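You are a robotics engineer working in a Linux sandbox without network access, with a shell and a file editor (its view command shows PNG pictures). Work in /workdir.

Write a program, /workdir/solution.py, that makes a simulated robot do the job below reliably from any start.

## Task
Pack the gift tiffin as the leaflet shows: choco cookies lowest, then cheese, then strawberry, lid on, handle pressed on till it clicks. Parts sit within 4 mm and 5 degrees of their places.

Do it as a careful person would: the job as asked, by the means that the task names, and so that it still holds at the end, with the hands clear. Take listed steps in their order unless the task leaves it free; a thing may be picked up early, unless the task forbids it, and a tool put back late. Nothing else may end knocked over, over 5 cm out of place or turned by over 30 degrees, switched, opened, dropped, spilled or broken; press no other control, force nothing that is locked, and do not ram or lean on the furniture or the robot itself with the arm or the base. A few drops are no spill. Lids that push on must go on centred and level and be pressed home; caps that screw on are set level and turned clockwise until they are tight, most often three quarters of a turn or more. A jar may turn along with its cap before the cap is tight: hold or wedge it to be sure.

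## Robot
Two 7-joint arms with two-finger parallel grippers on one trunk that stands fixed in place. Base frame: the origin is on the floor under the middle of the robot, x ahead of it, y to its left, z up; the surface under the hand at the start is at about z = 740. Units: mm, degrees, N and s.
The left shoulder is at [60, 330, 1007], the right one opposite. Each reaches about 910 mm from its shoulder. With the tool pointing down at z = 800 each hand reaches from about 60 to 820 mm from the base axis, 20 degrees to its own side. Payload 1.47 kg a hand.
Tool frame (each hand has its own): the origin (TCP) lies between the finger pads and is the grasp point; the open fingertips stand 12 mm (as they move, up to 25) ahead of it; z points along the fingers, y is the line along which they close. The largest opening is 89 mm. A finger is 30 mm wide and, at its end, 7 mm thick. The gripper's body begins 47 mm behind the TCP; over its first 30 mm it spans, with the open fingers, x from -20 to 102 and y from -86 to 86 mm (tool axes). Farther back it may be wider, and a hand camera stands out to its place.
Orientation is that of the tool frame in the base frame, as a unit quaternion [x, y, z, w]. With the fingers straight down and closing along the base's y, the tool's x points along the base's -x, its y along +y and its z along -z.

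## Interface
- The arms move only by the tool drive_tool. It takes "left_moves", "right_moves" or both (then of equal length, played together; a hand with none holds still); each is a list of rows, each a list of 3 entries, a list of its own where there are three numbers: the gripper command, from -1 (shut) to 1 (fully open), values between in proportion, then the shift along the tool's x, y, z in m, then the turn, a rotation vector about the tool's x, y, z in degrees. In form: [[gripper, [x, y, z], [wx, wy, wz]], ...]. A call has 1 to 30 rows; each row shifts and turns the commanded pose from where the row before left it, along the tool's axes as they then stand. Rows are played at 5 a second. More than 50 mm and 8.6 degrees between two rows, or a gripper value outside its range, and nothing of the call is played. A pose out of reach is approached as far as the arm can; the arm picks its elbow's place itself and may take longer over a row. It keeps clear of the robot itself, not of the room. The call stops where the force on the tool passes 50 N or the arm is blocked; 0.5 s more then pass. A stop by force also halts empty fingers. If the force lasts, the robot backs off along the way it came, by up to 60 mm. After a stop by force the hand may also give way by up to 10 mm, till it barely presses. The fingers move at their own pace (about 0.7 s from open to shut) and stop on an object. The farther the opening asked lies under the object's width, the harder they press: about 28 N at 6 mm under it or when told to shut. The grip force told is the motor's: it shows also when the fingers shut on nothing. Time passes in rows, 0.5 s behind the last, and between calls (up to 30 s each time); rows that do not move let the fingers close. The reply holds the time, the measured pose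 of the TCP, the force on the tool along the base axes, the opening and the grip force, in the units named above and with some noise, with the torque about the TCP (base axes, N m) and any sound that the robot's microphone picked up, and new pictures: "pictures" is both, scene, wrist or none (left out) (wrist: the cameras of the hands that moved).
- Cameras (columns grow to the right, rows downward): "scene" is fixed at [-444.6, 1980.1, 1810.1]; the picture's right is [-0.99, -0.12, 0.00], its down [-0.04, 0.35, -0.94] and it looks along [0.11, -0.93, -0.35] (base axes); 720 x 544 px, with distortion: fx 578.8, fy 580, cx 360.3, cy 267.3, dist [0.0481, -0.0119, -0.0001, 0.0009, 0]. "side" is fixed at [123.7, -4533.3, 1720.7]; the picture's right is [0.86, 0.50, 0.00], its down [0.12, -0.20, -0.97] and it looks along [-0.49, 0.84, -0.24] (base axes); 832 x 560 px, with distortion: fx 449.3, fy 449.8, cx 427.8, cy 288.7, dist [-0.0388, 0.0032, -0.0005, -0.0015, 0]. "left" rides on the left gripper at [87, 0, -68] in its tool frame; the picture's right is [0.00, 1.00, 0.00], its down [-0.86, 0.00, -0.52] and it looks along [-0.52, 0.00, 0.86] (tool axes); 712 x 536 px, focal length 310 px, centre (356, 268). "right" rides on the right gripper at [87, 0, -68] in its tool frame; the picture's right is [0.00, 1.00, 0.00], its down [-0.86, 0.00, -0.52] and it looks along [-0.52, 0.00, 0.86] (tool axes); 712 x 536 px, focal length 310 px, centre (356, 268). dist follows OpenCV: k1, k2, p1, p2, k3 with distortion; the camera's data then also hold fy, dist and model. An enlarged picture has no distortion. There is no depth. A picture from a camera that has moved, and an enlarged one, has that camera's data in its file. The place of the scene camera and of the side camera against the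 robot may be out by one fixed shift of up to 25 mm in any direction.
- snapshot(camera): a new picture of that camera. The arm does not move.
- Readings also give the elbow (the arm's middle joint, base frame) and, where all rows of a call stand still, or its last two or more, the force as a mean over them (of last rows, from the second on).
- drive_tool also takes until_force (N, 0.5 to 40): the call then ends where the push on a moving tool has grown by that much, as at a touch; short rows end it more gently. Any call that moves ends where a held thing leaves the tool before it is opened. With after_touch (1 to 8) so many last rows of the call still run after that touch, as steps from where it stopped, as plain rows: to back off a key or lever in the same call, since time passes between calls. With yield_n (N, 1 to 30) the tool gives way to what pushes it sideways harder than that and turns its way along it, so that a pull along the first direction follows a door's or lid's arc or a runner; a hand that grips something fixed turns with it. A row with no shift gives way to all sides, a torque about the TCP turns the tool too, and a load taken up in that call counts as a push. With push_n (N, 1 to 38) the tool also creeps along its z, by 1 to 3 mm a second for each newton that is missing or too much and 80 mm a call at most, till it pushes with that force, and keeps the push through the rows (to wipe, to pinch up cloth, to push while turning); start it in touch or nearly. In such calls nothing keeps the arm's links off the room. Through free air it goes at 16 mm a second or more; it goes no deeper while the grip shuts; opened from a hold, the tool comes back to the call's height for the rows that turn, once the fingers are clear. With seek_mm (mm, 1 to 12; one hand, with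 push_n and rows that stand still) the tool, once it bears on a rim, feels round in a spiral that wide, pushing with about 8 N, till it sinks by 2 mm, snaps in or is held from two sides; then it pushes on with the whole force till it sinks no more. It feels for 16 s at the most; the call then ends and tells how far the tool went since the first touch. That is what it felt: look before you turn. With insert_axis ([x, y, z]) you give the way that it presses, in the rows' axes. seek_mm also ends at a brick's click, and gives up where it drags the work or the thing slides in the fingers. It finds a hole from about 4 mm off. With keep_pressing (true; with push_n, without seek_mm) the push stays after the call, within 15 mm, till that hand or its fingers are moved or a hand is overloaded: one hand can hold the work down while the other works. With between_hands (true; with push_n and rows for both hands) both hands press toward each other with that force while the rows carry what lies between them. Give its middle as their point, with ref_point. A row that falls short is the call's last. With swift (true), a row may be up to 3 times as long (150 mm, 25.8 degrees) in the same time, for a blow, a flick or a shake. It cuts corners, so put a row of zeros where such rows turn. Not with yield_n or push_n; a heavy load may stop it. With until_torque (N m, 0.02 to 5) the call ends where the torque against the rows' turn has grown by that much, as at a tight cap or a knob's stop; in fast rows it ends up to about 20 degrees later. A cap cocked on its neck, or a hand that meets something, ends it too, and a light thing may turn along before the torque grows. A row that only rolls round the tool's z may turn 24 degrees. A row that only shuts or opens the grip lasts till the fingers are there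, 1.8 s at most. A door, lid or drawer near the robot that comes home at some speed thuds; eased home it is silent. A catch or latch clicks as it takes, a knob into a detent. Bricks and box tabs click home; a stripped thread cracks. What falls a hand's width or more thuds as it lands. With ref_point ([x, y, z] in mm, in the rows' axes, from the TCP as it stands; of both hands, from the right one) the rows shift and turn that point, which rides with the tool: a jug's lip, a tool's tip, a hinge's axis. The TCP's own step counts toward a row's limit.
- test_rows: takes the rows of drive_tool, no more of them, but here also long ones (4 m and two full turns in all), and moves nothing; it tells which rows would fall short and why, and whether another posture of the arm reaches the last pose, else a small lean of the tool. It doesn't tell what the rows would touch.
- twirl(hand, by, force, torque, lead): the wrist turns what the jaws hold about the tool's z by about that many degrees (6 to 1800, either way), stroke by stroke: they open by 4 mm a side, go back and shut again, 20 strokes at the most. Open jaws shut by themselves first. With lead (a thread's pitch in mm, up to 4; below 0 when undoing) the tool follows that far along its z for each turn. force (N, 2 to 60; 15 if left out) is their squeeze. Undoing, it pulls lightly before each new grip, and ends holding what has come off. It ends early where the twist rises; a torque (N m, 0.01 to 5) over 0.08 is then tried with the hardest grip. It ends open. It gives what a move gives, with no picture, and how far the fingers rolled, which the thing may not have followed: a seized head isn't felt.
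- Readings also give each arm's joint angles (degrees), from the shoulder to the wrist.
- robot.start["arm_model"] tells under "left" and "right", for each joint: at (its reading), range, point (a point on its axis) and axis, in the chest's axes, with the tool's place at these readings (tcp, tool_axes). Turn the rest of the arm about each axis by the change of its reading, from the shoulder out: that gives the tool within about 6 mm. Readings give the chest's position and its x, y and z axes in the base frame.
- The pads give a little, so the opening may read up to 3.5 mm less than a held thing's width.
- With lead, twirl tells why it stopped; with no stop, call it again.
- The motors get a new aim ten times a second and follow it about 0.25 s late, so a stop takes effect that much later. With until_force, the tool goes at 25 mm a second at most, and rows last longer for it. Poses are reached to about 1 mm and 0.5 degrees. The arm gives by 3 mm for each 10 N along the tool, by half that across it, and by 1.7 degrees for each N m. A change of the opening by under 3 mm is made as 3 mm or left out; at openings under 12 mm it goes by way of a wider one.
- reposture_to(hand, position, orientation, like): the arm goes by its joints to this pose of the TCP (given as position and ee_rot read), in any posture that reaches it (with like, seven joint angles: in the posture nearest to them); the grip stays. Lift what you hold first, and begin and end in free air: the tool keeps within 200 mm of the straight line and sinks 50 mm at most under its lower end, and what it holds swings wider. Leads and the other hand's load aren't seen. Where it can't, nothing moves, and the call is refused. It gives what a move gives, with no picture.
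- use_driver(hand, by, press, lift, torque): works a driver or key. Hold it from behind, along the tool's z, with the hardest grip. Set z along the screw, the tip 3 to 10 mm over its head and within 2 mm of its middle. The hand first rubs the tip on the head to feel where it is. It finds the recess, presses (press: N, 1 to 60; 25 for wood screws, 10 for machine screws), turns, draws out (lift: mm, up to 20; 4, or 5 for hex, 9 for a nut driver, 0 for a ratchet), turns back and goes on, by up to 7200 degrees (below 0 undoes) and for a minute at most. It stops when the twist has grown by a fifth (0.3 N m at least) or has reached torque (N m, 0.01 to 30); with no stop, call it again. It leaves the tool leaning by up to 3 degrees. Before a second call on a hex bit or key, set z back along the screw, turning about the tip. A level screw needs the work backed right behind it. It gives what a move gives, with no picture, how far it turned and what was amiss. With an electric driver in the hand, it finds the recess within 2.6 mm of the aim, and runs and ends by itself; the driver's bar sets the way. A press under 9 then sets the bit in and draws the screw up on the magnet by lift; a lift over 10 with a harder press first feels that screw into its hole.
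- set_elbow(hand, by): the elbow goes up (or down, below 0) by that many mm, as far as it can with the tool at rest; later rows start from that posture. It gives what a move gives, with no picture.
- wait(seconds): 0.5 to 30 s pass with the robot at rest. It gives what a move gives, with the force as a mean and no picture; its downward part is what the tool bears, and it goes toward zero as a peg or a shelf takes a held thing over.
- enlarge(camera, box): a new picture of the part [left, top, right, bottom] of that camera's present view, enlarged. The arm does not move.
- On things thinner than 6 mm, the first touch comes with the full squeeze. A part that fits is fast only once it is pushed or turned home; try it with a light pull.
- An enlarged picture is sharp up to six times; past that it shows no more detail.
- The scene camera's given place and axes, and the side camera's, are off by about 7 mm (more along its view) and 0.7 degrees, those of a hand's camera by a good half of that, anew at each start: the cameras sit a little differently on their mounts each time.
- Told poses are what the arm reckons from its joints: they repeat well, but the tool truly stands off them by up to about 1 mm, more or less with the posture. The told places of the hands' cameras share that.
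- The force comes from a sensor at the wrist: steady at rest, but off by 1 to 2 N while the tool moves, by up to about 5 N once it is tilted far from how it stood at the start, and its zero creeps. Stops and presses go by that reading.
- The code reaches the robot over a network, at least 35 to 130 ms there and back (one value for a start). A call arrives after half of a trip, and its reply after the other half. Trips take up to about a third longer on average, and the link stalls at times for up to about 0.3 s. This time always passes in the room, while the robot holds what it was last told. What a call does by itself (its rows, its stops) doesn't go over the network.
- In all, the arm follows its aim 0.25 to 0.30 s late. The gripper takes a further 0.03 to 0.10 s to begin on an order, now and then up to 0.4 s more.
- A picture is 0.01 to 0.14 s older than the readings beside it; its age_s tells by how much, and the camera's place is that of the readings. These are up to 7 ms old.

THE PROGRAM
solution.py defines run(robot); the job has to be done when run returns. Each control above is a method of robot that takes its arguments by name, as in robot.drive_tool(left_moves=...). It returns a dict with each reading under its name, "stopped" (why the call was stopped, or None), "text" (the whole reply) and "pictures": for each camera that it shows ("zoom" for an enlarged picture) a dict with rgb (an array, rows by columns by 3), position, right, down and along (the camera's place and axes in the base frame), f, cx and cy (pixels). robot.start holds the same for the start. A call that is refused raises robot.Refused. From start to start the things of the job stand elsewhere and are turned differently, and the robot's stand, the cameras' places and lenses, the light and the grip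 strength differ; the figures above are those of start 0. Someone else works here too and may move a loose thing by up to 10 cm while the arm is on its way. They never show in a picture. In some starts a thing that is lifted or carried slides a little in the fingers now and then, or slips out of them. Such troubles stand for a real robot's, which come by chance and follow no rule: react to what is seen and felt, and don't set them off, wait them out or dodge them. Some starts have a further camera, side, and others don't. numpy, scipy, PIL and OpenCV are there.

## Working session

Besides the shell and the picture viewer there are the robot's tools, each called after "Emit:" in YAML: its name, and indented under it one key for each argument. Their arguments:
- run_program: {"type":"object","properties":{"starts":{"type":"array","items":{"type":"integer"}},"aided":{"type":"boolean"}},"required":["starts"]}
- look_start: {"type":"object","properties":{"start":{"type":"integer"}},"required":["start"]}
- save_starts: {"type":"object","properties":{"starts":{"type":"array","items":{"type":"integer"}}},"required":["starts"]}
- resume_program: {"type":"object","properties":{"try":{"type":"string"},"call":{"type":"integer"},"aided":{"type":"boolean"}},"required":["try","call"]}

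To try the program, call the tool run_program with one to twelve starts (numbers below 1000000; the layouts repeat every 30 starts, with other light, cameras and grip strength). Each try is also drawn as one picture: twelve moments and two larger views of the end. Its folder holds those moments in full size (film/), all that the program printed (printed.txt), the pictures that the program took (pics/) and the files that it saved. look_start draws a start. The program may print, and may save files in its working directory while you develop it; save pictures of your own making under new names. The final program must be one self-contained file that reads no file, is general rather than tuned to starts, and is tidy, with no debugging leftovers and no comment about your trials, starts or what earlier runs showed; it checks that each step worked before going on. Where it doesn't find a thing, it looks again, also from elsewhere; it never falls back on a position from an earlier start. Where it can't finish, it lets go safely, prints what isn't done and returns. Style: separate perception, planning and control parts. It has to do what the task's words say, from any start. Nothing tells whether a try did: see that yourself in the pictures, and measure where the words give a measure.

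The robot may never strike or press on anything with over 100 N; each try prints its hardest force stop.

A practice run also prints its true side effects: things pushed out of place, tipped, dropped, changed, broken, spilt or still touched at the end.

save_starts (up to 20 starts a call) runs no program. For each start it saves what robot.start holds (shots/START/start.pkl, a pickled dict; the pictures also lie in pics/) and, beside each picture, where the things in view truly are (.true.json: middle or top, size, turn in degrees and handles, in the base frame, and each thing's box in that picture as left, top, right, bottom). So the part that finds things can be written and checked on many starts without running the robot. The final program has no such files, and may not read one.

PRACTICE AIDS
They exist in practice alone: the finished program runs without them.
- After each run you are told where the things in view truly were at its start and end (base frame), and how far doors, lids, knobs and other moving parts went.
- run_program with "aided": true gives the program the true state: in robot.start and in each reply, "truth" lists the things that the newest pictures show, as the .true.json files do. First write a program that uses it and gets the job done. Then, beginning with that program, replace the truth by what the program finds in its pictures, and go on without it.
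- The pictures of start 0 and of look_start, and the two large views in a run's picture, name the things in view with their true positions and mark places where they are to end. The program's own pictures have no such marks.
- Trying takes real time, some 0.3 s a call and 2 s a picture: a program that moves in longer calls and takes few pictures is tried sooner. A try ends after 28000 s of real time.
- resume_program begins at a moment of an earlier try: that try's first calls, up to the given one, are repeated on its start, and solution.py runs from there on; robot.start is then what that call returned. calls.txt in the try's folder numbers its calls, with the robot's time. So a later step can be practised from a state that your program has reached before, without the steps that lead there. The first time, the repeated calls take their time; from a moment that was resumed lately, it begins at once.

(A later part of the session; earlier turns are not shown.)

```bash
cd /workdir/dev; cat src/1_geometry.py src/2_shapes.py
```

```text
"""Packs the gift tiffin: three tins with their cookies on the frame, then the lid and the handle.

Units are mm, degrees and N. A pose is a 4 x 4 matrix, in the base frame unless said otherwise.
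Sections: geometry, part shapes, perception, planning, control, the job.
"""
import itertools
from contextlib import suppress
from copy import copy
from dataclasses import dataclass, field, replace

import cv2
import numpy as np
from scipy import ndimage
from scipy.optimize import least_squares
from scipy.spatial.distance import cdist
from scipy.spatial.transform import Rotation


class Trouble(Exception):
    """A step did not work out."""


# ======================================================================================
# Geometry
# ======================================================================================

X, Y, Z = np.eye(3)


def unit(vectors):
    return vectors / (np.linalg.norm(vectors, axis=-1, keepdims=True) + 1e-9)


def wrap(angle):
    return (angle + 180) % 360 - 180


def heading(vector):
    return np.degrees(np.arctan2(vector[1], vector[0]))


def rotation(turn):
    return Rotation.from_rotvec(turn, degrees=True).as_matrix()


def turn_of(pose):
    return Rotation.from_matrix(pose[:3, :3]).as_rotvec(degrees=True)


def turn_between(a, b):
    """The shortest turn that takes direction a to direction b."""
    axis = np.cross(a, b)
    return unit(axis) * np.degrees(np.arctan2(np.linalg.norm(axis), a @ b))


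def make_pose(place=(0, 0, 0), turn=(0, 0, 0)):
    pose = np.eye(4)
    pose[:3, :3], pose[:3, 3] = rotation(turn), place
    return pose


def shift(x=0.0, y=0.0, z=0.0):
    return make_pose((x, y, z))


def spin(turn):
    return make_pose(turn=turn)


def inverse(pose):
    return np.linalg.inv(pose)


def transform(pose, points):
    return points @ pose[:3, :3].T + pose[:3, 3]


def distance(a, b):
    return np.linalg.norm(a[:3, 3] - b[:3, 3])


def tilt_of(pose):
    return np.degrees(np.arccos(np.clip(pose[2, 2], -1, 1)))


# ======================================================================================
# Shapes of the parts and of the hand
# ======================================================================================
# An outline is an array with one row for each edge point. Its columns are:
PLACE = slice(0, 3)
TANGENT = slice(3, 6)
OUTWARD = slice(6, 9)     # of a square edge, to tell whether it is hidden; else zeros
BAR = slice(9, 10)        # the radius of the round bar whose side the edge is; else zero
COLOUR = slice(10, 13)    # the change across it: brightness, red over green, green over blue
ANY_COLOUR, OFF_GREEN, OFF_RIM = (0, 0, 0), (0.05, 1, -0.15), (0.94, 0.12, 0.32)

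# Heights count from a part's underside. A hue is (red over green, green over blue).
TABLE, TABLE_HUE, GREEN = 740.0, (0.21, 0.32), (-0.7, 0.49)
FRAME_PLATE, ROD_TOP, ROD_OFFSET = 4.0, 161.0, 57.0
TIN_HEIGHT, TIN_PITCH, TIN_FLOOR, EAR_TOP = 45.0, 42.0, 7.5, 40.0
TIN_WALL, TIN_RADIUS = 43.5, 46.0
COOKIE_HEIGHT, COOKIE_TOP, COOKIE_WIDTH = 24.5, 27.5, 53.5
LID_PLUG, LID_HEIGHT = 6.0, 33.0
HANDLE_LEG, GRIP_RADIUS, SOCKET_DEPTH = 58.0, 9.0, 14.0


def edge_rows(points, tangents, colour=ANY_COLOUR, bar=0.0, outward=(0, 0, 0)):
    rows = np.zeros((len(points), 13))
    rows[:, PLACE], rows[:, TANGENT], rows[:, BAR] = points, tangents, bar
    rows[:, OUTWARD], rows[:, COLOUR] = unit(np.array(outward)), unit(np.array(colour))
    if bar:
        rows = np.repeat(rows, 2, axis=0)
        rows[::2, TANGENT] *= -1
    return rows


def arc(radius, centre, span=(0, 360), axes=(X, Y), outward=(0, 0), step=3, **style):
    """A circle or a part of one; outward is given along its radius and along its axis."""
    count = max(8, int(np.radians(span[1] - span[0]) * radius / step))
    angles = np.radians(span[0] + (np.arange(count)[:, None] + 0.5) / count * (span[1] - span[0]))
    radial, axis = np.cos(angles) * axes[0] + np.sin(angles) * axes[1], np.cross(*axes)
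    return edge_rows(centre + radius * radial, np.cross(axis, radial),
                     outward=outward[0] * radial + outward[1] * axis, **style)


def lines(corners, step=3, **style):
    rows = []
    for a, b in itertools.pairwise(np.array(corners, float)):
        count = max(2, int(np.linalg.norm(b - a) / step))
        points = a + (np.arange(count)[:, None] + 0.5) / count * (b - a)
        rows.append(edge_rows(points, unit(b - a), **style))
    return np.vstack(rows)


def block(centre, size):
    corners = np.array(list(itertools.product((-0.5, 0.5), repeat=3)))
    return np.vstack([lines([centre + a * size, centre + b * size], outward=a + b)
                      for a, b in itertools.combinations(corners, 2) if np.abs(a - b).sum() == 1])


def placed(pose, outline):
    turned = (outline[:, :9].reshape(-1, 3, 3) @ pose[:3, :3].T).reshape(-1, 9)
    turned[:, PLACE] += pose[:3, 3]
    return np.c_[turned, outline[:, 9:]]


def colourless(outline):
    """The outline as it shows before any background."""
    return np.c_[outline[:, :COLOUR.start], 0 * outline[:, COLOUR]]


def both_ends(*outlines):
    one = np.vstack(outlines)
    return np.vstack([one, placed(spin(180 * Z), one)])


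def tab(end, half, z):
    return lines([(50.5, -half, z), (end, -half, z), (end, half, z), (50.5, half, z)], step=2)


@dataclass(eq=False)
class Shape:
    """A part is spotted by its main outline and its hue; the details tell how it is turned.

    core is a cylinder (axis, radius, from, to) that hides the edges behind it; bulk holds
    further points that only count for the room the part takes. The hue is read at the points of
    skin, or else just inside the main outline.
    """
    main: np.ndarray
    hue: tuple
    details: np.ndarray = field(default_factory=lambda: np.zeros((0, 13)))
    main_yaws: range = range(1)
    detail_yaws: range = range(1)
    core: tuple = (Z, 0, 0, 0)
    bulk: np.ndarray = field(default_factory=lambda: np.zeros((0, 13)))
    skin: np.ndarray = None

    def __post_init__(self):
        self.outline = np.vstack([self.main, self.details])
        self.points = np.vstack([self.outline, self.bulk])[:, PLACE]
        self.middle = self.main[:, PLACE].mean(axis=0)

    def hidden_from(self, eye):
        axis, radius, low, high = self.core
        points = self.outline[:, None, PLACE]
        samples = points + np.arange(0, 125, 5)[:, None] * unit(eye - points)
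        along = samples @ axis
        near_axis = (samples ** 2).sum(axis=2) - along ** 2 < radius ** 2
        inside = near_axis & (low < along) & (along < high)
        return inside.any(axis=1) & ~inside[:, 0]


def cookie_shape(colour, hue):
    """The far half of the top cookie's edge and the near half of the paper cup's rim."""
    return Shape(arc(25, COOKIE_HEIGHT * Z, outward=(-1, -0.75), step=2, colour=colour), hue,
                 arc(26.1, 14 * Z, outward=(1, -0.7), step=2, colour=(0.9, -0.3, -0.2)),
                 bulk=arc(26, 0 * Z))


def toppled_tin_shape():
    """A tin that stands on its side like a wheel, open toward y: its green wall and its rim."""
    def circle(radius, y, span, **style):
        return arc(radius, (0, y, TIN_RADIUS), span, (np.sign(y) * X, Z), **style)

    axle = [(0, -17, TIN_RADIUS), (0, 8, TIN_RADIUS)]
    wall = [circle(41.5, -22.3, (25, 155), colour=OFF_GREEN),
            circle(45.5, 19, (25, 155), colour=OFF_GREEN),
            lines(axle, 2, colour=OFF_GREEN, bar=TIN_RADIUS)]
    bulk = [circle(TIN_RADIUS, y, (0, 360)) for y in (-20, 0.1, 22)]
    bulk += [circle(68, 13, span) for span in ((-40, 40), (140, 220))]    # where the ears may be
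    return Shape(np.vstack(wall), GREEN, circle(44.9, 20.7, (0, 360), colour=OFF_RIM, bar=1.7),
                 main_yaws=range(0, 360, 15), core=(Y, 47, -20, 20.5), bulk=np.vstack(bulk),
                 skin=circle(45, 3, (50, 130))[:, PLACE])


def tipped(angle):
    """The stance of a toppled tin that leans by an angle toward its foot."""
    return shift(y=-20) @ spin(angle * X) @ shift(y=20)


def tin_level(number):
    return FRAME_PLATE + number * TIN_PITCH


def rods(above, count=14):
    """The frame's two rods, as far as they show above a height."""
    ends = [(ROD_OFFSET, 0, above + 3), (ROD_OFFSET, 0, ROD_TOP - 5)]
    return both_ends(lines(ends, (ROD_TOP - 8 - above) / count, bar=2.5))


def stack_shape(number, top, hue):
    """The frame with tins on it up to the one with this number, whose top is given."""
    level = tin_level(number)
    return Shape(placed(shift(z=level), top), hue,
                 np.vstack([placed(shift(z=level), EARS), rods(level + EAR_TOP)]),
                 detail_yaws=range(0, 180, 9), core=(Z, 43, 0, level + TIN_HEIGHT - 4))


EARS = both_ends(tab(68, 9, EAR_TOP), arc(5.3, (ROD_OFFSET, 0, EAR_TOP), step=2))
TIN = Shape(arc(44.9, (TIN_HEIGHT - 2.4) * Z, colour=OFF_RIM, bar=1.6), (0.1, 0.26), EARS,
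            detail_yaws=range(0, 180, 9), core=(Z, 43, 0, TIN_HEIGHT - 4), bulk=arc(45, 0 * Z))
TOPPLED_TIN = toppled_tin_shape()
LID = Shape(arc(47, (LID_PLUG + 1.5) * Z, colour=OFF_GREEN), GREEN,
            arc(9.9, (LID_HEIGHT - 2.3) * Z, outward=(-1, -0.75), step=1.5,
                colour=(0.3, -0.7, 0.6)),
            bulk=arc(41, 0 * Z))
FRAME = Shape(arc(49.8, FRAME_PLATE * Z, colour=(-0.15, 0.6, 0.75)), (0.0, 0.06),
              np.vstack([both_ends(tab(66.8, 9.9, FRAME_PLATE)), rods(12, 20)]),
              detail_yaws=range(0, 180, 6))
STACKS = [stack_shape(number, TIN.main, TIN.hue) for number in range(3)]
LIDDED_STACK = stack_shape(2, placed(shift(z=TIN_HEIGHT - LID_PLUG), LID.main), LID.hue)
COOKIES = {'choco': cookie_shape((0.9, -0.4, 0.05), (0.43, 0.3)),
           'cheese': cookie_shape((-0.25, -0.15, -0.96), (0.42, 1.45)),
           'strawberry': cookie_shape((-0.45, -0.77, 0.44), (0.79, 0.03))}
HANDLE = Shape(lines([(-30, 0, 0), (30, 0, 0)], colour=(0.3, -0.6, -0.7), bar=GRIP_RADIUS),
               (0.66, 0.81),
               both_ends(arc(7, 34.3 * X, axes=(Y, Z), outward=(1, 1)),
                         arc(19, (38, 0, -19), (0, 90), (X, Z), bar=2.1),
                         lines([(ROD_OFFSET, 0, -19), (ROD_OFFSET, 0, -35)], bar=2.1),
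                         block((ROD_OFFSET, 0, 10.5 - HANDLE_LEG), (12.4, 12.4, 20.6))),
               range(0, 180, 10), range(0, 360, 180), (X, GRIP_RADIUS, -33, 33))
LYING, STANDING = make_pose(GRIP_RADIUS * Z, 90 * X), shift(z=HANDLE_LEG)    # of the handle
TIPPING = tipped(38)    # let go like this, a toppled tin sinks onto its foot
REST = Shape(lines([(-75, -30, 12), (75, -30, 12), (75, 30, 12), (-75, 30, 12), (-75, -30, 12)],
                   colour=(-0.85, 0, -0.5)), (0.29, 0.57), main_yaws=range(0, 180, 5),
             bulk=both_ends(arc(3, (ROD_OFFSET, 0, 25)),
                            *(lines([(-75, y, 12), (75, y, 12)], 6) for y in range(3, 30, 6))))
RODS = both_ends(lines([(ROD_OFFSET, 0, 0), (ROD_OFFSET, 0, ROD_TOP + 2)], 4))[:, PLACE]

CAMERA_IN_TOOL = make_pose((86.82, 0, -67.6), -31.144 * Y) @ spin(90 * Z)
FULL_OPENING = 89.0


def fingertip(opening):
    """How far the fingertips stand ahead of the TCP."""
    return np.interp(opening, (0, 20, 54, 70, 89), (24.5, 25, 21.5, 18, 11.5))


def finger_boxes(opening):
    """Both fingers as boxes (lowest corner, highest corner) in the tool frame."""
    gap, tip = opening / 2, fingertip(opening)
    one = np.array([[(-16, gap, tip - 40), (16, gap + 7, tip)],
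                    [(-9, gap, tip - 50), (9, gap + 14, tip - 10)],
                    [(-16, gap, tip - 60), (16, gap + 16, tip - 40)],
                    [(-16, gap, tip - 68), (16, gap + 28, tip - 50)],
                    [(-20, gap, tip - 80), (20, max(gap + 42, 62), tip - 60)]])
    return np.vstack([one, np.sort(one * (1, -1, 1), axis=1)])


PAD_EDGES = Shape(np.vstack([lines(line, 1) for y in (-44.35, 44.35) for line in (
    [(-10, y, 10.7), (10, y, 10.7)], [(-14.1, y, 6), (-14.1, y, -22)])]), (0, 0))
PALM_BOX = np.array([(-20, -60, -50), (24, 60, -47)])
BODY_BOXES = np.array([[(-28, -52, -100), (28, 52, -47)], [(-40, -52, -400), (40, 52, -100)],
                       [(-58, -16, -125), (0, 16, -85)], [(0, -6, -135), (90, 6, -90)],
                       [(74, -14, -102), (114, 14, -66)]])
```

```bash
cd /workdir/dev; cat src/3_perception.py
```

```text
# ======================================================================================
# Perception
# ======================================================================================

COLOUR_AXES = np.array([[1 / 3, 1 / 3, 1 / 3], [2, -2, 0], [0, 2, -2]], np.float32)
ON_LEVEL = (20, 20, 0, 0, 0, 20)    # leeway of a pose: shifts, then turns
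ANYHOW = (10, 10, 10, 15, 15, 15)
TWISTED = (3, 1, 3, 5, 8, 10)


def told_pose(picture):
    pose = np.eye(4)
    pose[:3] = np.array([picture[key] for key in ('right', 'down', 'along', 'position')]).T
    return pose


@dataclass
class Camera:
    """A hand's camera: its pose in the tool as told and as calibrated, and its colour cast."""
    hand: str
    told: np.ndarray
    mount: np.ndarray
    cast: tuple = (0, 0, 0)


class View:
    """A picture of a hand camera, taken with the fingers at some opening."""

    def __init__(self, picture, camera, opening):
        self.hand, self.rgb = camera.hand, picture['rgb']
        self.tool = told_pose(picture) @ inverse(camera.told)
        self.pose = self.tool @ camera.mount
        self.focal, self.middle = picture['f'], np.array([picture['cx'], picture['cy']]) - 0.5
        smooth = cv2.GaussianBlur(self.rgb.astype(np.float32), (0, 0), 0.7)
        self.colours = np.log(smooth + 12) @ COLOUR_AXES.T - np.float32(camera.cast)
        self.open = np.pad(np.ones(np.subtract(self.rgb.shape[:2], 6), np.uint8), 3)
        self.hide_boxes(self.tool, [*finger_boxes(opening), PALM_BOX])

    @property
    def eye(self):
        return self.pose[:3, 3]

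    def project(self, points):
        local = (points - self.eye) @ self.pose[:3, :3]
        return self.middle + self.focal * local[..., :2] / np.maximum(local[..., 2:], 5)

    def hide(self, points):
        """Marks what lies behind a convex body as out of sight."""
        if len(points):
            hull = cv2.convexHull(self.project(points).round().astype(np.int32))
            cv2.fillConvexPoly(self.open, hull, 0)
            cv2.polylines(self.open, [hull], True, 0, 6)

    def hide_boxes(self, pose, boxes):
        for box in boxes:
            self.hide(transform(pose, np.array(list(itertools.product(*box.T)))))

    def read(self, points):
        """The colours at a 2-d array of points, and whether these are in sight."""
        pixels = self.project(points).astype(np.float32)
        return (cv2.remap(self.colours, pixels, None, cv2.INTER_LINEAR, None, cv2.BORDER_REPLICATE),
                cv2.remap(self.open, pixels, None, cv2.INTER_NEAREST) > 0)

    def hues(self, points):
        """The hues at those of the points that are in sight."""
        colours, in_sight = self.read(points[None])
        return colours[in_sight][:, 1:]

    def share_in_sight(self, points):
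        return self.read(points[None])[1].mean()

    def worth(self, points):
        """How well points on the table are seen: best from close by and from straight above."""
        way = self.eye - points
        return (300 * way[..., 2] / (way ** 2).sum(axis=-1)) ** 2


# ---- Calibration ----------------------------------------------------------------------

def meeting_depths(baselines, first, second):
    """How far along two unit rays they pass closest to each other."""
    cos = (first * second).sum(axis=1)
    a, b = (baselines * first).sum(axis=1), (baselines * second).sum(axis=1)
    return np.array([a - cos * b, cos * a - b]) / (1 - cos ** 2 + 1e-9)


def match_features(views):
    """Spots seen in two views: the two views' numbers and the two rays in camera axes."""
    sift, spots, matches = cv2.SIFT_create(1500, contrastThreshold=0.015), [], []
    for view in views:
        keys, looks = sift.detectAndCompute(cv2.cvtColor(view.rgb, cv2.COLOR_RGB2GRAY), view.open)
        pixels = cv2.KeyPoint_convert(keys) - 0.25 - view.middle
        spots.append((unit(np.c_[pixels, np.full(len(keys), view.focal)]), unit(np.sqrt(looks))))
    for i, j in itertools.combinations(range(len(views)), 2):
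        likeness = spots[i][1] @ spots[j][1].T
        partner = likeness.argmax(axis=1)
        runner_up, best = np.sort(likeness, axis=1)[:, -2:].T
        first, second = spots[i][0], spots[j][0][partner]
        a, b = first @ views[i].pose[:3, :3].T, second @ views[j].pose[:3, :3].T
        baseline = views[j].eye - views[i].eye
        depths = meeting_depths(baseline, a, b)
        good = ((likeness.argmax(axis=0)[partner] == np.arange(len(partner)))
                & (1 - best < 0.7 * (1 - runner_up))
                & (np.abs((unit(np.cross(baseline, a)) * b).sum(axis=1)) < 0.04)
                & (depths.min(axis=0) > 150) & (depths.max(axis=0) < 2000))
        matches += [(i, j, p, q) for p, q in zip(first[good], second[good])]
    if len(matches) < 100:
        raise Trouble('the hand cameras show too little to be calibrated')
    return [np.array(column) for column in zip(*matches)]


def adjust_mounts(mounts, views, matches, play):
    """The mounts, within about play of these, that make the views agree; and their shared spots."""
    i, j, first, second = matches
    leeway = np.repeat([(play, 0.4)] * len(mounts) + [(0.5, 0.05)] * len(views), 3, axis=1)

    def corrected(unknowns):
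        fixes = [make_pose(row[:3], row[3:]) for row in unknowns.reshape(-1, 6) * leeway]
        return {hand: fix @ mounts[hand] for hand, fix in zip(mounts, fixes)}, fixes[len(mounts):]

    def rays(unknowns):
        cameras, fixes = corrected(unknowns)
        poses = np.array([view.tool @ cameras[view.hand] @ fix for view, fix in zip(views, fixes)])
        a = np.einsum('nij,nj->ni', poses[i, :3, :3], first)
        b = np.einsum('nij,nj->ni', poses[j, :3, :3], second)
        baselines = poses[j, :3, 3] - poses[i, :3, 3]
        normal_a, normal_b = np.cross(baselines, a), np.cross(baselines, b)
        miss = (normal_a * b).sum(axis=1) / np.sqrt((normal_a ** 2 + normal_b ** 2).sum(axis=1))
        spots = poses[i, :3, 3] + a * meeting_depths(baselines, a, b)[0][:, None]
        return miss * views[0].focal, spots

    def residuals(unknowns, tolerance):
        miss = rays(unknowns)[0] / tolerance
        return np.r_[np.sign(miss) * np.sqrt(np.log1p(miss ** 2)) * tolerance / 0.4, unknowns]

    unknowns = np.zeros(leeway.size)
    for tolerance in (2.4, 0.6):
        unknowns = least_squares(residuals, unknowns, args=(tolerance,), max_nfev=15).x
    miss, spots = rays(unknowns)
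    return corrected(unknowns)[0], spots[np.abs(miss) < 0.8]


def trim_mount(mount, views):
    """Shifts a camera's mount so that the open finger pads show where they are."""
    views = [copy(view) for view in views]
    for view in views:
        view.pose, view.open = mount, np.ones_like(view.open)
    fits = [fit_shape(PAD_EDGES, views, shift(*guess), (3, 3, 3, 0, 0, 0), reach=3)
            for guess in itertools.product((-4, 0, 4), repeat=3)]
    best = max(fits, key=lambda fit: fit.main - 0.02 * np.linalg.norm(fit.pose[:3, 3]))
    return inverse(best.pose) @ mount


def calibrate(views):
    """The mount of each hand's camera, and the spots that several views show."""
    matches, told = match_features(views), {view.hand: CAMERA_IN_TOOL for view in views}
    mounts = {hand: trim_mount(mount, [view for view in views if view.hand == hand])
              for hand, mount in adjust_mounts(told, views, matches, 4)[0].items()}
    return adjust_mounts(mounts, views, matches, 0.15)


def colour_cast(views):
    """How a camera's colours are off, going by the table's."""
    grid = np.mgrid[250:650:10, -300:600:10, TABLE:TABLE + 1].reshape(3, -1).T
    hues = np.vstack([view.hues(grid) for view in views])
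    return np.r_[0, np.clip(np.median(hues, axis=0) - TABLE_HUE, -0.25, 0.25)]


# ---- Fitting outlines -----------------------------------------------------------------

@dataclass
class Fit:
    """A measured pose, with the shares of the main outline and of the details that showed."""
    pose: np.ndarray
    main: float
    details: float
    in_sight: float
    views: int
    hue_error: float

    @property
    def score(self):
        return self.main + self.details

    @property
    def good(self):
        return (min(self.main, self.details) > 0.42 and self.score > 1.05 and self.in_sight > 0.3
                and self.hue_error < 0.3)


def trace_edges(view, outline, reach):
    """Seeks the nearest strong edge within reach across each point of a placed outline."""
    sight = view.eye - outline[:, PLACE]
    across = unit(np.cross(outline[:, TANGENT], sight))
    points = outline[:, PLACE] + outline[:, BAR] * across
    grain = max(0.3, np.linalg.norm(sight, axis=1).mean() / view.focal)
    reach = max(reach, 1.5 * grain)
    steps = np.arange(-np.ceil(2 * reach / grain) - 2, np.ceil(2 * reach / grain) + 3) * grain / 2
    colours, in_sight = view.read(points[:, None] + steps[:, None] * across[:, None])
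    slope = 8 * ndimage.gaussian_filter1d(colours, 1.5, axis=1, order=1)
    wanted = outline[:, COLOUR]
    strength = np.where(wanted.any(axis=1)[:, None], np.einsum('nsc,nc->ns', slope, wanted),
                        np.linalg.norm(slope, axis=2))
    left, peak, right = strength[:, :-2], strength[:, 1:-1], strength[:, 2:]
    is_peak = (peak >= left) & (peak > right) & (peak > 0) & in_sight[:, 1:-1]
    merit = is_peak * np.sqrt(np.abs(peak)) * np.exp(-(steps[1:-1] / reach) ** 2)
    best = np.arange(len(points)), merit.argmax(axis=1)
    bend = np.maximum(2 * peak - left - right, 1e-6)
    offsets = steps[1:-1][best[1]] + np.clip(((right - left) / bend)[best], -1, 1) * grain / 4
    facing = (np.cross(across, outline[:, TANGENT]) * outline[:, OUTWARD]).sum(axis=1) > -0.65
    seen = in_sight[:, len(steps) // 2] & facing
    trust = seen * is_peak[best] * np.tanh(np.maximum(peak[best] - 0.02, 0) / 0.13)
    return points, across, offsets, trust, seen, np.full(len(points), grain)


def hue_error(shape, views, pose, rims):
    """How far the hue is off a shape's own; rims is its main outline as each view sees it."""
    inside = 0.72 * rims + 0.28 * rims.mean(axis=(0, 1))
    if shape.skin is not None:
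        inside = [transform(pose, shape.skin)] * len(views)
    hues = np.vstack([view.hues(points) for view, points in zip(views, inside)])
    return np.linalg.norm(np.median(hues, axis=0) - shape.hue) if len(hues) else np.inf


def fit_shape(shape, views, guess, leeway=ON_LEVEL, axes=None, reach=6.0):
    """Pulls a shape from a guessed pose onto the edges in the views. leeway counts in axes."""
    axes = make_pose(guess[:3, 3]) if axes is None else axes
    held, leeway = inverse(axes) @ guess, np.maximum(leeway, 1e-3)
    change, pose = np.zeros(6), guess
    eyes = [transform(inverse(guess), view.eye) for view in views]
    bare = ~np.concatenate([shape.hidden_from(eye) for eye in eyes])
    for width in (reach, reach, reach / 2, 2, 1.2, 1.2):
        outline = placed(pose, shape.outline)
        traced = zip(*(trace_edges(view, outline, width) for view in views))
        points, across, offsets, trust, seen, grain = map(np.concatenate, traced)
        trust, seen = trust * bare, seen & bare
        levers, normals = transform(inverse(axes), points), across @ axes[:3, :3]
        effect = np.c_[normals, np.radians(np.cross(levers, normals))]
        step = np.zeros(6)
        for tolerance in (width, width / 2, width / 3):
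            miss = (offsets - effect @ step) / np.maximum(tolerance, grain / 2)
            weighted = effect.T * trust / (1 + miss ** 2) ** 2 / (0.5 + grain ** 2)
            step = np.linalg.solve(weighted @ effect + np.diag(leeway ** -2.0),
                                   weighted @ offsets - change / leeway ** 2)
        change += step
        pose = axes @ make_pose(change[:3], change[3:]) @ held
    support = trust * np.exp(-((offsets - effect @ step) / (0.8 + 0.6 * grain)) ** 2)
    is_main = np.tile(np.arange(len(outline)) < len(shape.main), len(views))
    main, details = (support[part].sum() / max(seen[part].sum(), 8) for part in (is_main, ~is_main))
    rims = points[is_main].reshape(len(views), -1, 3)
    return Fit(pose, main, details if seen[~is_main].sum() >= 8 else main, seen[is_main].mean(),
               len(views), hue_error(shape, views, pose, rims))


def best_fit(shape, views, guesses, leeway=ON_LEVEL, axes=None, hops=0):
    """The best fit from several guesses and then from so many random hops around the best."""
    best = max((fit_shape(shape, views, guess, leeway, axes) for guess in guesses),
               key=lambda fit: fit.score)
    for number, hop in enumerate(np.random.default_rng(0).normal(size=(hops, 6))):
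        hop *= np.multiply(leeway, 0.7 if number % 2 else 0.25)
        about = make_pose(best.pose[:3, 3]) if axes is None else axes
        guess = about @ make_pose(hop[:3], hop[3:]) @ inverse(about) @ best.pose
        best = max(best, fit_shape(shape, views, guess, leeway, axes), key=lambda fit: fit.score)
    return best


# ---- Searching ------------------------------------------------------------------------

def edge_map(views, low, high, z, cell):
    """Colour slopes along x and along y on a level plane, as the views see it together."""
    grid = np.stack(np.meshgrid(*(np.arange(a, b, cell) for a, b in zip(low, high)), [z],
                                indexing='ij'), axis=-1)[:, :, 0]
    total, weights = 0, 0.02
    for view in views:
        colours, in_sight = view.read(grid)
        slopes = np.array(np.gradient(colours, axis=(0, 1)))
        size = np.sqrt((slopes ** 2).sum(axis=(0, 3)))
        weight = in_sight * view.worth(grid)
        total, weights = total + slopes * (weight / (size + 0.04))[..., None], weights + weight
    return (total / weights[..., None]).astype(np.float32)


def edge_pattern(outline, half, cell):
    """The edge map that an outline would make, so many cells to each side of its origin."""
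    across = np.cross(outline[:, TANGENT], Z)[:, :2]
    rows, columns = np.rint((outline[:, :2] + outline[:, BAR] * across) / cell).T.astype(int)
    pattern = np.zeros((2, 2 * half + 1, 2 * half + 1, 3), np.float32)
    pattern[:, half + rows, half + columns] = across.T[..., None] * outline[:, COLOUR]
    return pattern


def spot_shape(shape, views, low, high, stances, count):
    """The likeliest poses of a shape within a rectangle of the table, in any of the stances."""
    cell = 1.5 if shape.hue == TIN.hue else 2.5
    spread = np.vstack([transform(stance, shape.main[:, PLACE])[:, :2] for stance in stances])
    half = int((np.linalg.norm(spread, axis=1).max() + 10) / cell)
    scores, kinds, poses = [], [], []
    for stance in stances:
        slopes = edge_map(views, np.subtract(low, half * cell), np.add(high, half * cell),
                          TABLE + transform(stance, shape.middle)[2], cell)
        for yaw in shape.main_yaws:
            pattern = edge_pattern(placed(spin(yaw * Z) @ stance, shape.main), half, cell)
            scores.append(sum(cv2.matchTemplate(seen, sought, cv2.TM_CCORR)
                              for seen, sought in zip(slopes, pattern)))
            kinds.append(make_pose((*low, TABLE), yaw * Z) @ stance)
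    score, kind = np.max(scores, axis=0), np.argmax(scores, axis=0)
    for _ in range(count):
        row, column = map(int, np.unravel_index(score.argmax(), score.shape))
        poses.append(shift(cell * row, cell * column) @ kinds[kind[row, column]])
        cv2.circle(score, (column, row), int(45 / cell), -1e3, -1)
    return poses


def best_views(views, points, count=3):
    merits = [view.share_in_sight(points) ** 3 * view.worth(points.mean(axis=0)) for view in views]
    return [views[k] for k in np.argsort(merits)[::-1][:count] if merits[k] >= 0.15 * max(merits)]


def fit_level(shape, views, guess):
    """Fits a shape that stands on the table."""
    rough = fit_shape(shape, views, guess)
    if rough.main < 0.25 or rough.hue_error > 0.4:
        return rough
    slides = (-9, 0, 9) if shape is HANDLE else (0,)
    return best_fit(shape, views, [guess @ make_pose(slide * X, yaw * Z)
                                   for yaw, slide in itertools.product(shape.detail_yaws, slides)])


def fit_lying(shape, views, guess):
    """Fits a handle that lies on either of its sides."""
    guesses = [guess @ spin(side * X) @ make_pose(slide * X, (a, 0, b)) for side, slide, a, b
               in itertools.product((0, 180), (-9, 0, 9), (-8, 8), (-8, 8))]
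    return best_fit(shape, views, guesses, ANYHOW, hops=20)


def fit_toppled(shape, views, guess):
    """Fits a tin that stands on the edge of its foot, however far it leans."""
    axes = guess @ shift(y=-20) @ spin(-tilt_of(guess) * X)
    guesses = [axes @ make_pose((x, y + lean, 0), lean * X) @ inverse(axes) @ guess
               for x, y, lean in itertools.product((-9, 0, 9), repeat=3)]
    return best_fit(shape, views, guesses, (10, 10, 1, 10, 0, 10), axes, hops=40)


def fit_details(shape, views, guess):
    """Fits a leaning shape of which only the turn about its axis is still unknown."""
    guesses = [guess @ spin(yaw * Z) for yaw in shape.detail_yaws]
    return best_fit(shape, views, guesses, ANYHOW, hops=20)


def fit_leaning(shape, views, guess):
    """Fits a round shape that leans a little, first by its rim alone."""
    middle = make_pose(shape.middle)
    rim = Shape(colourless(placed(inverse(middle), shape.main)), shape.hue)
    guesses = [guess @ middle @ make_pose((x, y, 0), rotation(yaw * Z) @ (20 * X)) for x, y, yaw
               in itertools.product((-7, 0, 7), (-7, 0, 7), range(0, 360, 60))]
    pose = best_fit(rim, views, guesses, ANYHOW, hops=30).pose @ inverse(middle)
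    if pose[2, 3] < TABLE + 2 and tilt_of(pose) < 4:
        return fit_level(shape, views, shift(*pose[:2, 3], TABLE))
    return fit_details(shape, views, pose)


def find_shape(shape, views, low, high, count, dropped=False):
    """Good fits of a shape within a rectangle, the best first.

    A dropped part may lean or have toppled; that is believed only if two views show it.
    """
    searches = {fit_level: [STANDING if shape is HANDLE else np.eye(4)]}
    if shape is HANDLE:
        searches[fit_lying] = [shift(z=level) @ LYING for level in (0, 8, 16)]
    elif shape is TOPPLED_TIN:
        searches = {fit_toppled: [tipped(angle) for angle in (0, 22, 44)]}
    elif dropped and shape in (TIN, LID):
        searches[fit_leaning] = [shift(z=level) for level in (5, 15, 30, 45)]
    rated = []
    for fitter, stances in searches.items():
        for guess in spot_shape(shape, views, low, high, stances, count):
            fit = fitter(shape, best_views(views, transform(guess, shape.points)), guess)
            doubtful = dropped and (fitter is fit_leaning or shape is TOPPLED_TIN)
            if fit.good and (fit.views * fit.in_sight > 1.5 or not doubtful):
                rated.append((fit.score - 0.1 * doubtful, fit))
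    return [fit for _, fit in sorted(rated, key=lambda pair: -pair[0])]


def find_leaflet(spots):
    """Points all over the leaflet, from the spots that lie on a board which leans back."""
    lean, width, height = 0.58, 430, 265
    spots = spots[(spots[:, 2] > TABLE + 30) & (spots[:, 2] < TABLE + height) & (spots[:, 0] > 400)]
    best = np.zeros((0, 2)), 0
    for yaw in np.arange(-45, 45, 0.5):
        local = (spots - TABLE * Z) @ rotation(yaw * Z)
        foot = local[:, 0] - lean * local[:, 2]
        counts, limits = np.histogram(foot, np.arange(300, 1200, 4))
        on_board = np.abs(foot - limits[counts.argmax()] - 2) < 4
        if on_board.sum() > len(best[0]):
            best = np.c_[foot, local[:, 1]][on_board], yaw
    if len(best[0]) < 30:
        return np.zeros((0, 3))
    foot, (right, left) = best[0][:, 0].mean(), np.percentile(best[0][:, 1], (1, 99))
    y, z = np.mgrid[min(right, left - width + 20):max(left, right + width - 20):10, 0:height + 6:10]
    board = np.c_[foot + lean * z.ravel(), y.ravel(), z.ravel()]
    return transform(make_pose(TABLE * Z, best[1] * Z), board)


def measure_held(shape, views, expected):
    """The fit of a part in the fingers of the first view's hand, with its pose in that tool."""
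    leeway = np.array({TIN: (0.3, 0, 5, 0.1, 8, 3), LID: (5, 0, 4, 0.1, 8, 0),
                       HANDLE: (6, 0.1, 5, 6, 8, 0.3)}.get(shape, (5, 0, 4, 0, 0, 0)))
    slides = range(0, 26 if shape is TIN else 11, 5)
    if shape in COOKIES.values():
        shape = replace(shape, main=colourless(shape.main))
    elif len(views) > 1:
        shape = Shape(colourless(shape.outline), shape.hue, core=shape.core)
    tool = views[0].tool
    pads = tool @ shift(y=expected[1, 3], z=14)
    guesses = [tool @ shift(z=slide) @ expected for slide in slides]
    unmoved = fit_shape(shape, views, guesses[0], leeway / 4, pads, 2)
    slid = best_fit(shape, views, guesses, leeway, pads, hops=30)
    fit = slid if slid.main > 0.55 and slid.score > unmoved.score + 0.1 else unmoved
    if fit.score < 1:
        fit = best_fit(shape, views, guesses, np.maximum(leeway, TWISTED), pads, hops=40)
    fit.pose = inverse(tool) @ fit.pose
    return fit


def came_along(shape, view, held, left_at):
    """Whether a part shows in the fingers rather than where they were to leave it."""
    along, behind = (fit_shape(shape, [view], pose, (1, 1, 1, 0, 0, 0), reach=2)
                     for pose in (view.tool @ held, left_at))
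    return along.score > max(behind.score, 1.0)


def fit_rods(carrier, views, sides):
    """The carrier's fit by the rods at these of its sides (1, -1) alone."""
    rows = carrier.shape.details
    rows = rows[(rows[:, BAR.start] > 0) & np.isin(np.sign(rows[:, 0]), sides)]
    bars = Shape(rows, carrier.shape.hue, core=carrier.shape.core)
    fits = [fit_shape(bars, views, carrier.pose @ shift(*guess), (1, 1, 0, 0, 0, 1), reach=2)
            for guess in itertools.product(range(-4, 5, 2), repeat=2)]
    return max(fits, key=lambda fit: fit.main - 0.015 * distance(fit.pose, carrier.pose))


def measure_rods(carrier, views):
    """The frame's pose by its two rods; what sits on them has some play."""
    fits = [fit_rods(carrier, views, side) for side in (1, -1)]
    a, b = transform(fits[0].pose, ROD_OFFSET * X), transform(fits[1].pose, -ROD_OFFSET * X)
    fainter = min(fits, key=lambda fit: fit.main)
    return replace(fainter, pose=make_pose((a + b) / 2, heading(a - b) * Z))


def anchor(view, carrier):
    """Shifts a far view so that it shows the carrier's rods where they stand."""
    fit = fit_rods(carrier, [view], (1, -1))
    if fit.main > 0.4:
        view.pose = make_pose(carrier.place - fit.pose[:3, 3]) @ view.pose


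# ---- What stands where ----------------------------------------------------------------

WORK_AREA = (150, -520), (860, 880)
STRAY = 130    # how far around its last place a thing is sought first


@dataclass(eq=False)
class Thing:
    name: str
    shape: Shape
    pose: np.ndarray = None
    sure: bool = True        # whether it has been seen since it was last touched
    pressed: bool = False    # whether it has been pressed home
    misses: int = 0          # how often it stopped above its seat
    checks: int = 0          # how often it was measured at its seat

    @property
    def place(self):
        return self.pose[:3, 3]

    @property
    def points(self):
        return transform(self.pose, self.shape.points)

    def apart_from(self, other):
        return np.linalg.norm((self.place - other.place)[:2])


class Scene:
    """The things on the table. The carrier is known by whatever is uppermost on it."""

    def __init__(self):
        self.carrier = Thing('carrier', FRAME, sure=False)
        self.tins = [Thing('tin', TIN) for _ in COOKIES]
        self.cookies = [Thing(f'{name} cookies', shape) for name, shape in COOKIES.items()]
        self.lid, self.handle = Thing('lid', LID), Thing('handle', HANDLE)
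        self.rest = Thing('handle rest', REST)
        self.on_table = [self.carrier, *self.tins, *self.cookies, self.lid, self.handle, self.rest]
        self.leaflet = np.zeros((0, 3))
        self.table = None    # two corners of the part of its top that things were seen to stand on
        self.tins_packed = 0

    def packing_order(self):
        return [*itertools.chain(*zip(self.tins, self.cookies)), self.lid, self.handle]

    def seat_of(self, part):
        """The pose in which a part ends on the carrier as it stands."""
        top_tin = tin_level(self.tins_packed - 1)
        height = {TIN: top_tin + TIN_PITCH, LID: top_tin + TIN_HEIGHT - LID_PLUG,
                  HANDLE: ROD_TOP - SOCKET_DEPTH + HANDLE_LEG}.get(part.shape, top_tin + TIN_FLOOR)
        yaw = heading(self.carrier.pose[:, 0])
        return make_pose((*self.carrier.place[:2], TABLE + height), yaw * Z)

    def carrier_with(self, part):
        """The carrier as it will look with a part in its seat."""
        if part.shape is TIN:
            return replace(self.carrier, shape=STACKS[self.tins_packed])
        if part.shape is LID:
            return replace(self.carrier, shape=LIDDED_STACK)
        return replace(self.carrier)

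    def note_packed(self, part):
        self.on_table.remove(part)
        self.carrier.shape = self.carrier_with(part).shape
        self.tins_packed += part.shape is TIN

    def known(self):
        return [thing for thing in self.on_table if thing.pose is not None]

    def obstacles(self, but=None):
        return np.vstack([self.leaflet, transform(self.carrier.pose, RODS),
                          *(thing.points for thing in self.known() if thing is not but)])

    def locate(self, thing, views, anywhere=False):
        """Seeks a thing around its last place, or anywhere; tells whether it was found."""
        low, high = WORK_AREA if anywhere else (thing.place[:2] - STRAY, thing.place[:2] + STRAY)
        alike = [transform(other.pose, other.shape.middle) for other in self.known()
                 if other.pose is not thing.pose and other.shape.hue == thing.shape.hue]
        dropped = anywhere and thing.pose is not None
        for fit in find_shape(thing.shape, views, low, high, 2 + len(alike), dropped):
            middle = transform(fit.pose, thing.shape.middle)
            if all(np.hypot(*(middle - other)[:2]) > 70 or middle[2] > other[2] + 10
                   for other in alike):
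                thing.pose = fit.pose
                return True
        return False

    def locate_lost(self, thing, views):
        """Seeks a thing anywhere, a tin also on its side; tells whether it was found."""
        for shape in (TOPPLED_TIN, TIN) if thing in self.tins else (thing.shape,):
            thing.shape = shape
            if self.locate(thing, views, anywhere=True):
                return True
        return False

    def measure_carrier(self, carrier, views):
        """Measures a carrier by its rods, also if it has been moved; tells whether it was seen."""
        fit = measure_rods(carrier, views)
        if fit.main < 0.7:
            if not self.follow(carrier, views):
                return False
            fit = measure_rods(carrier, views)
        carrier.pose = fit.pose
        return True

    def locate_in_seat(self, part, views):
        fit = best_fit(part.shape, views, [self.seat_of(part)], (5, 5, 1, 1, 1, 5), hops=12)
        if fit.good:
            part.pose = fit.pose
            part.checks += 1
        return fit.good

    def follow(self, thing, views):
        """Measures a thing anew, also if it has been moved; tells whether it was seen."""
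        leeway = (10, 10, 1, 1, 1, 10) if thing.shape is HANDLE else ON_LEVEL
        fit = fit_shape(thing.shape, views, thing.pose, leeway)
        if fit.good and fit.score > 1.3 and fit.details > 0.55:
            thing.pose = fit.pose
            return True
        return self.locate(thing, views)

    def refresh(self, views, but=None):
        """Notices things in plain sight that no longer stand where they did."""
        for thing in self.known():
            plain = [view for view in views
                     if view.share_in_sight(thing.points) > 0.9 and view.worth(thing.place) > 0.2]
            if plain and thing is not but:
                fit = fit_shape(thing.shape, plain, thing.pose)
                gone = not fit.good or distance(fit.pose, thing.pose) > 5
                if gone and self.locate(thing, plain):
                    thing.sure = thing not in (self.carrier, self.handle)
```

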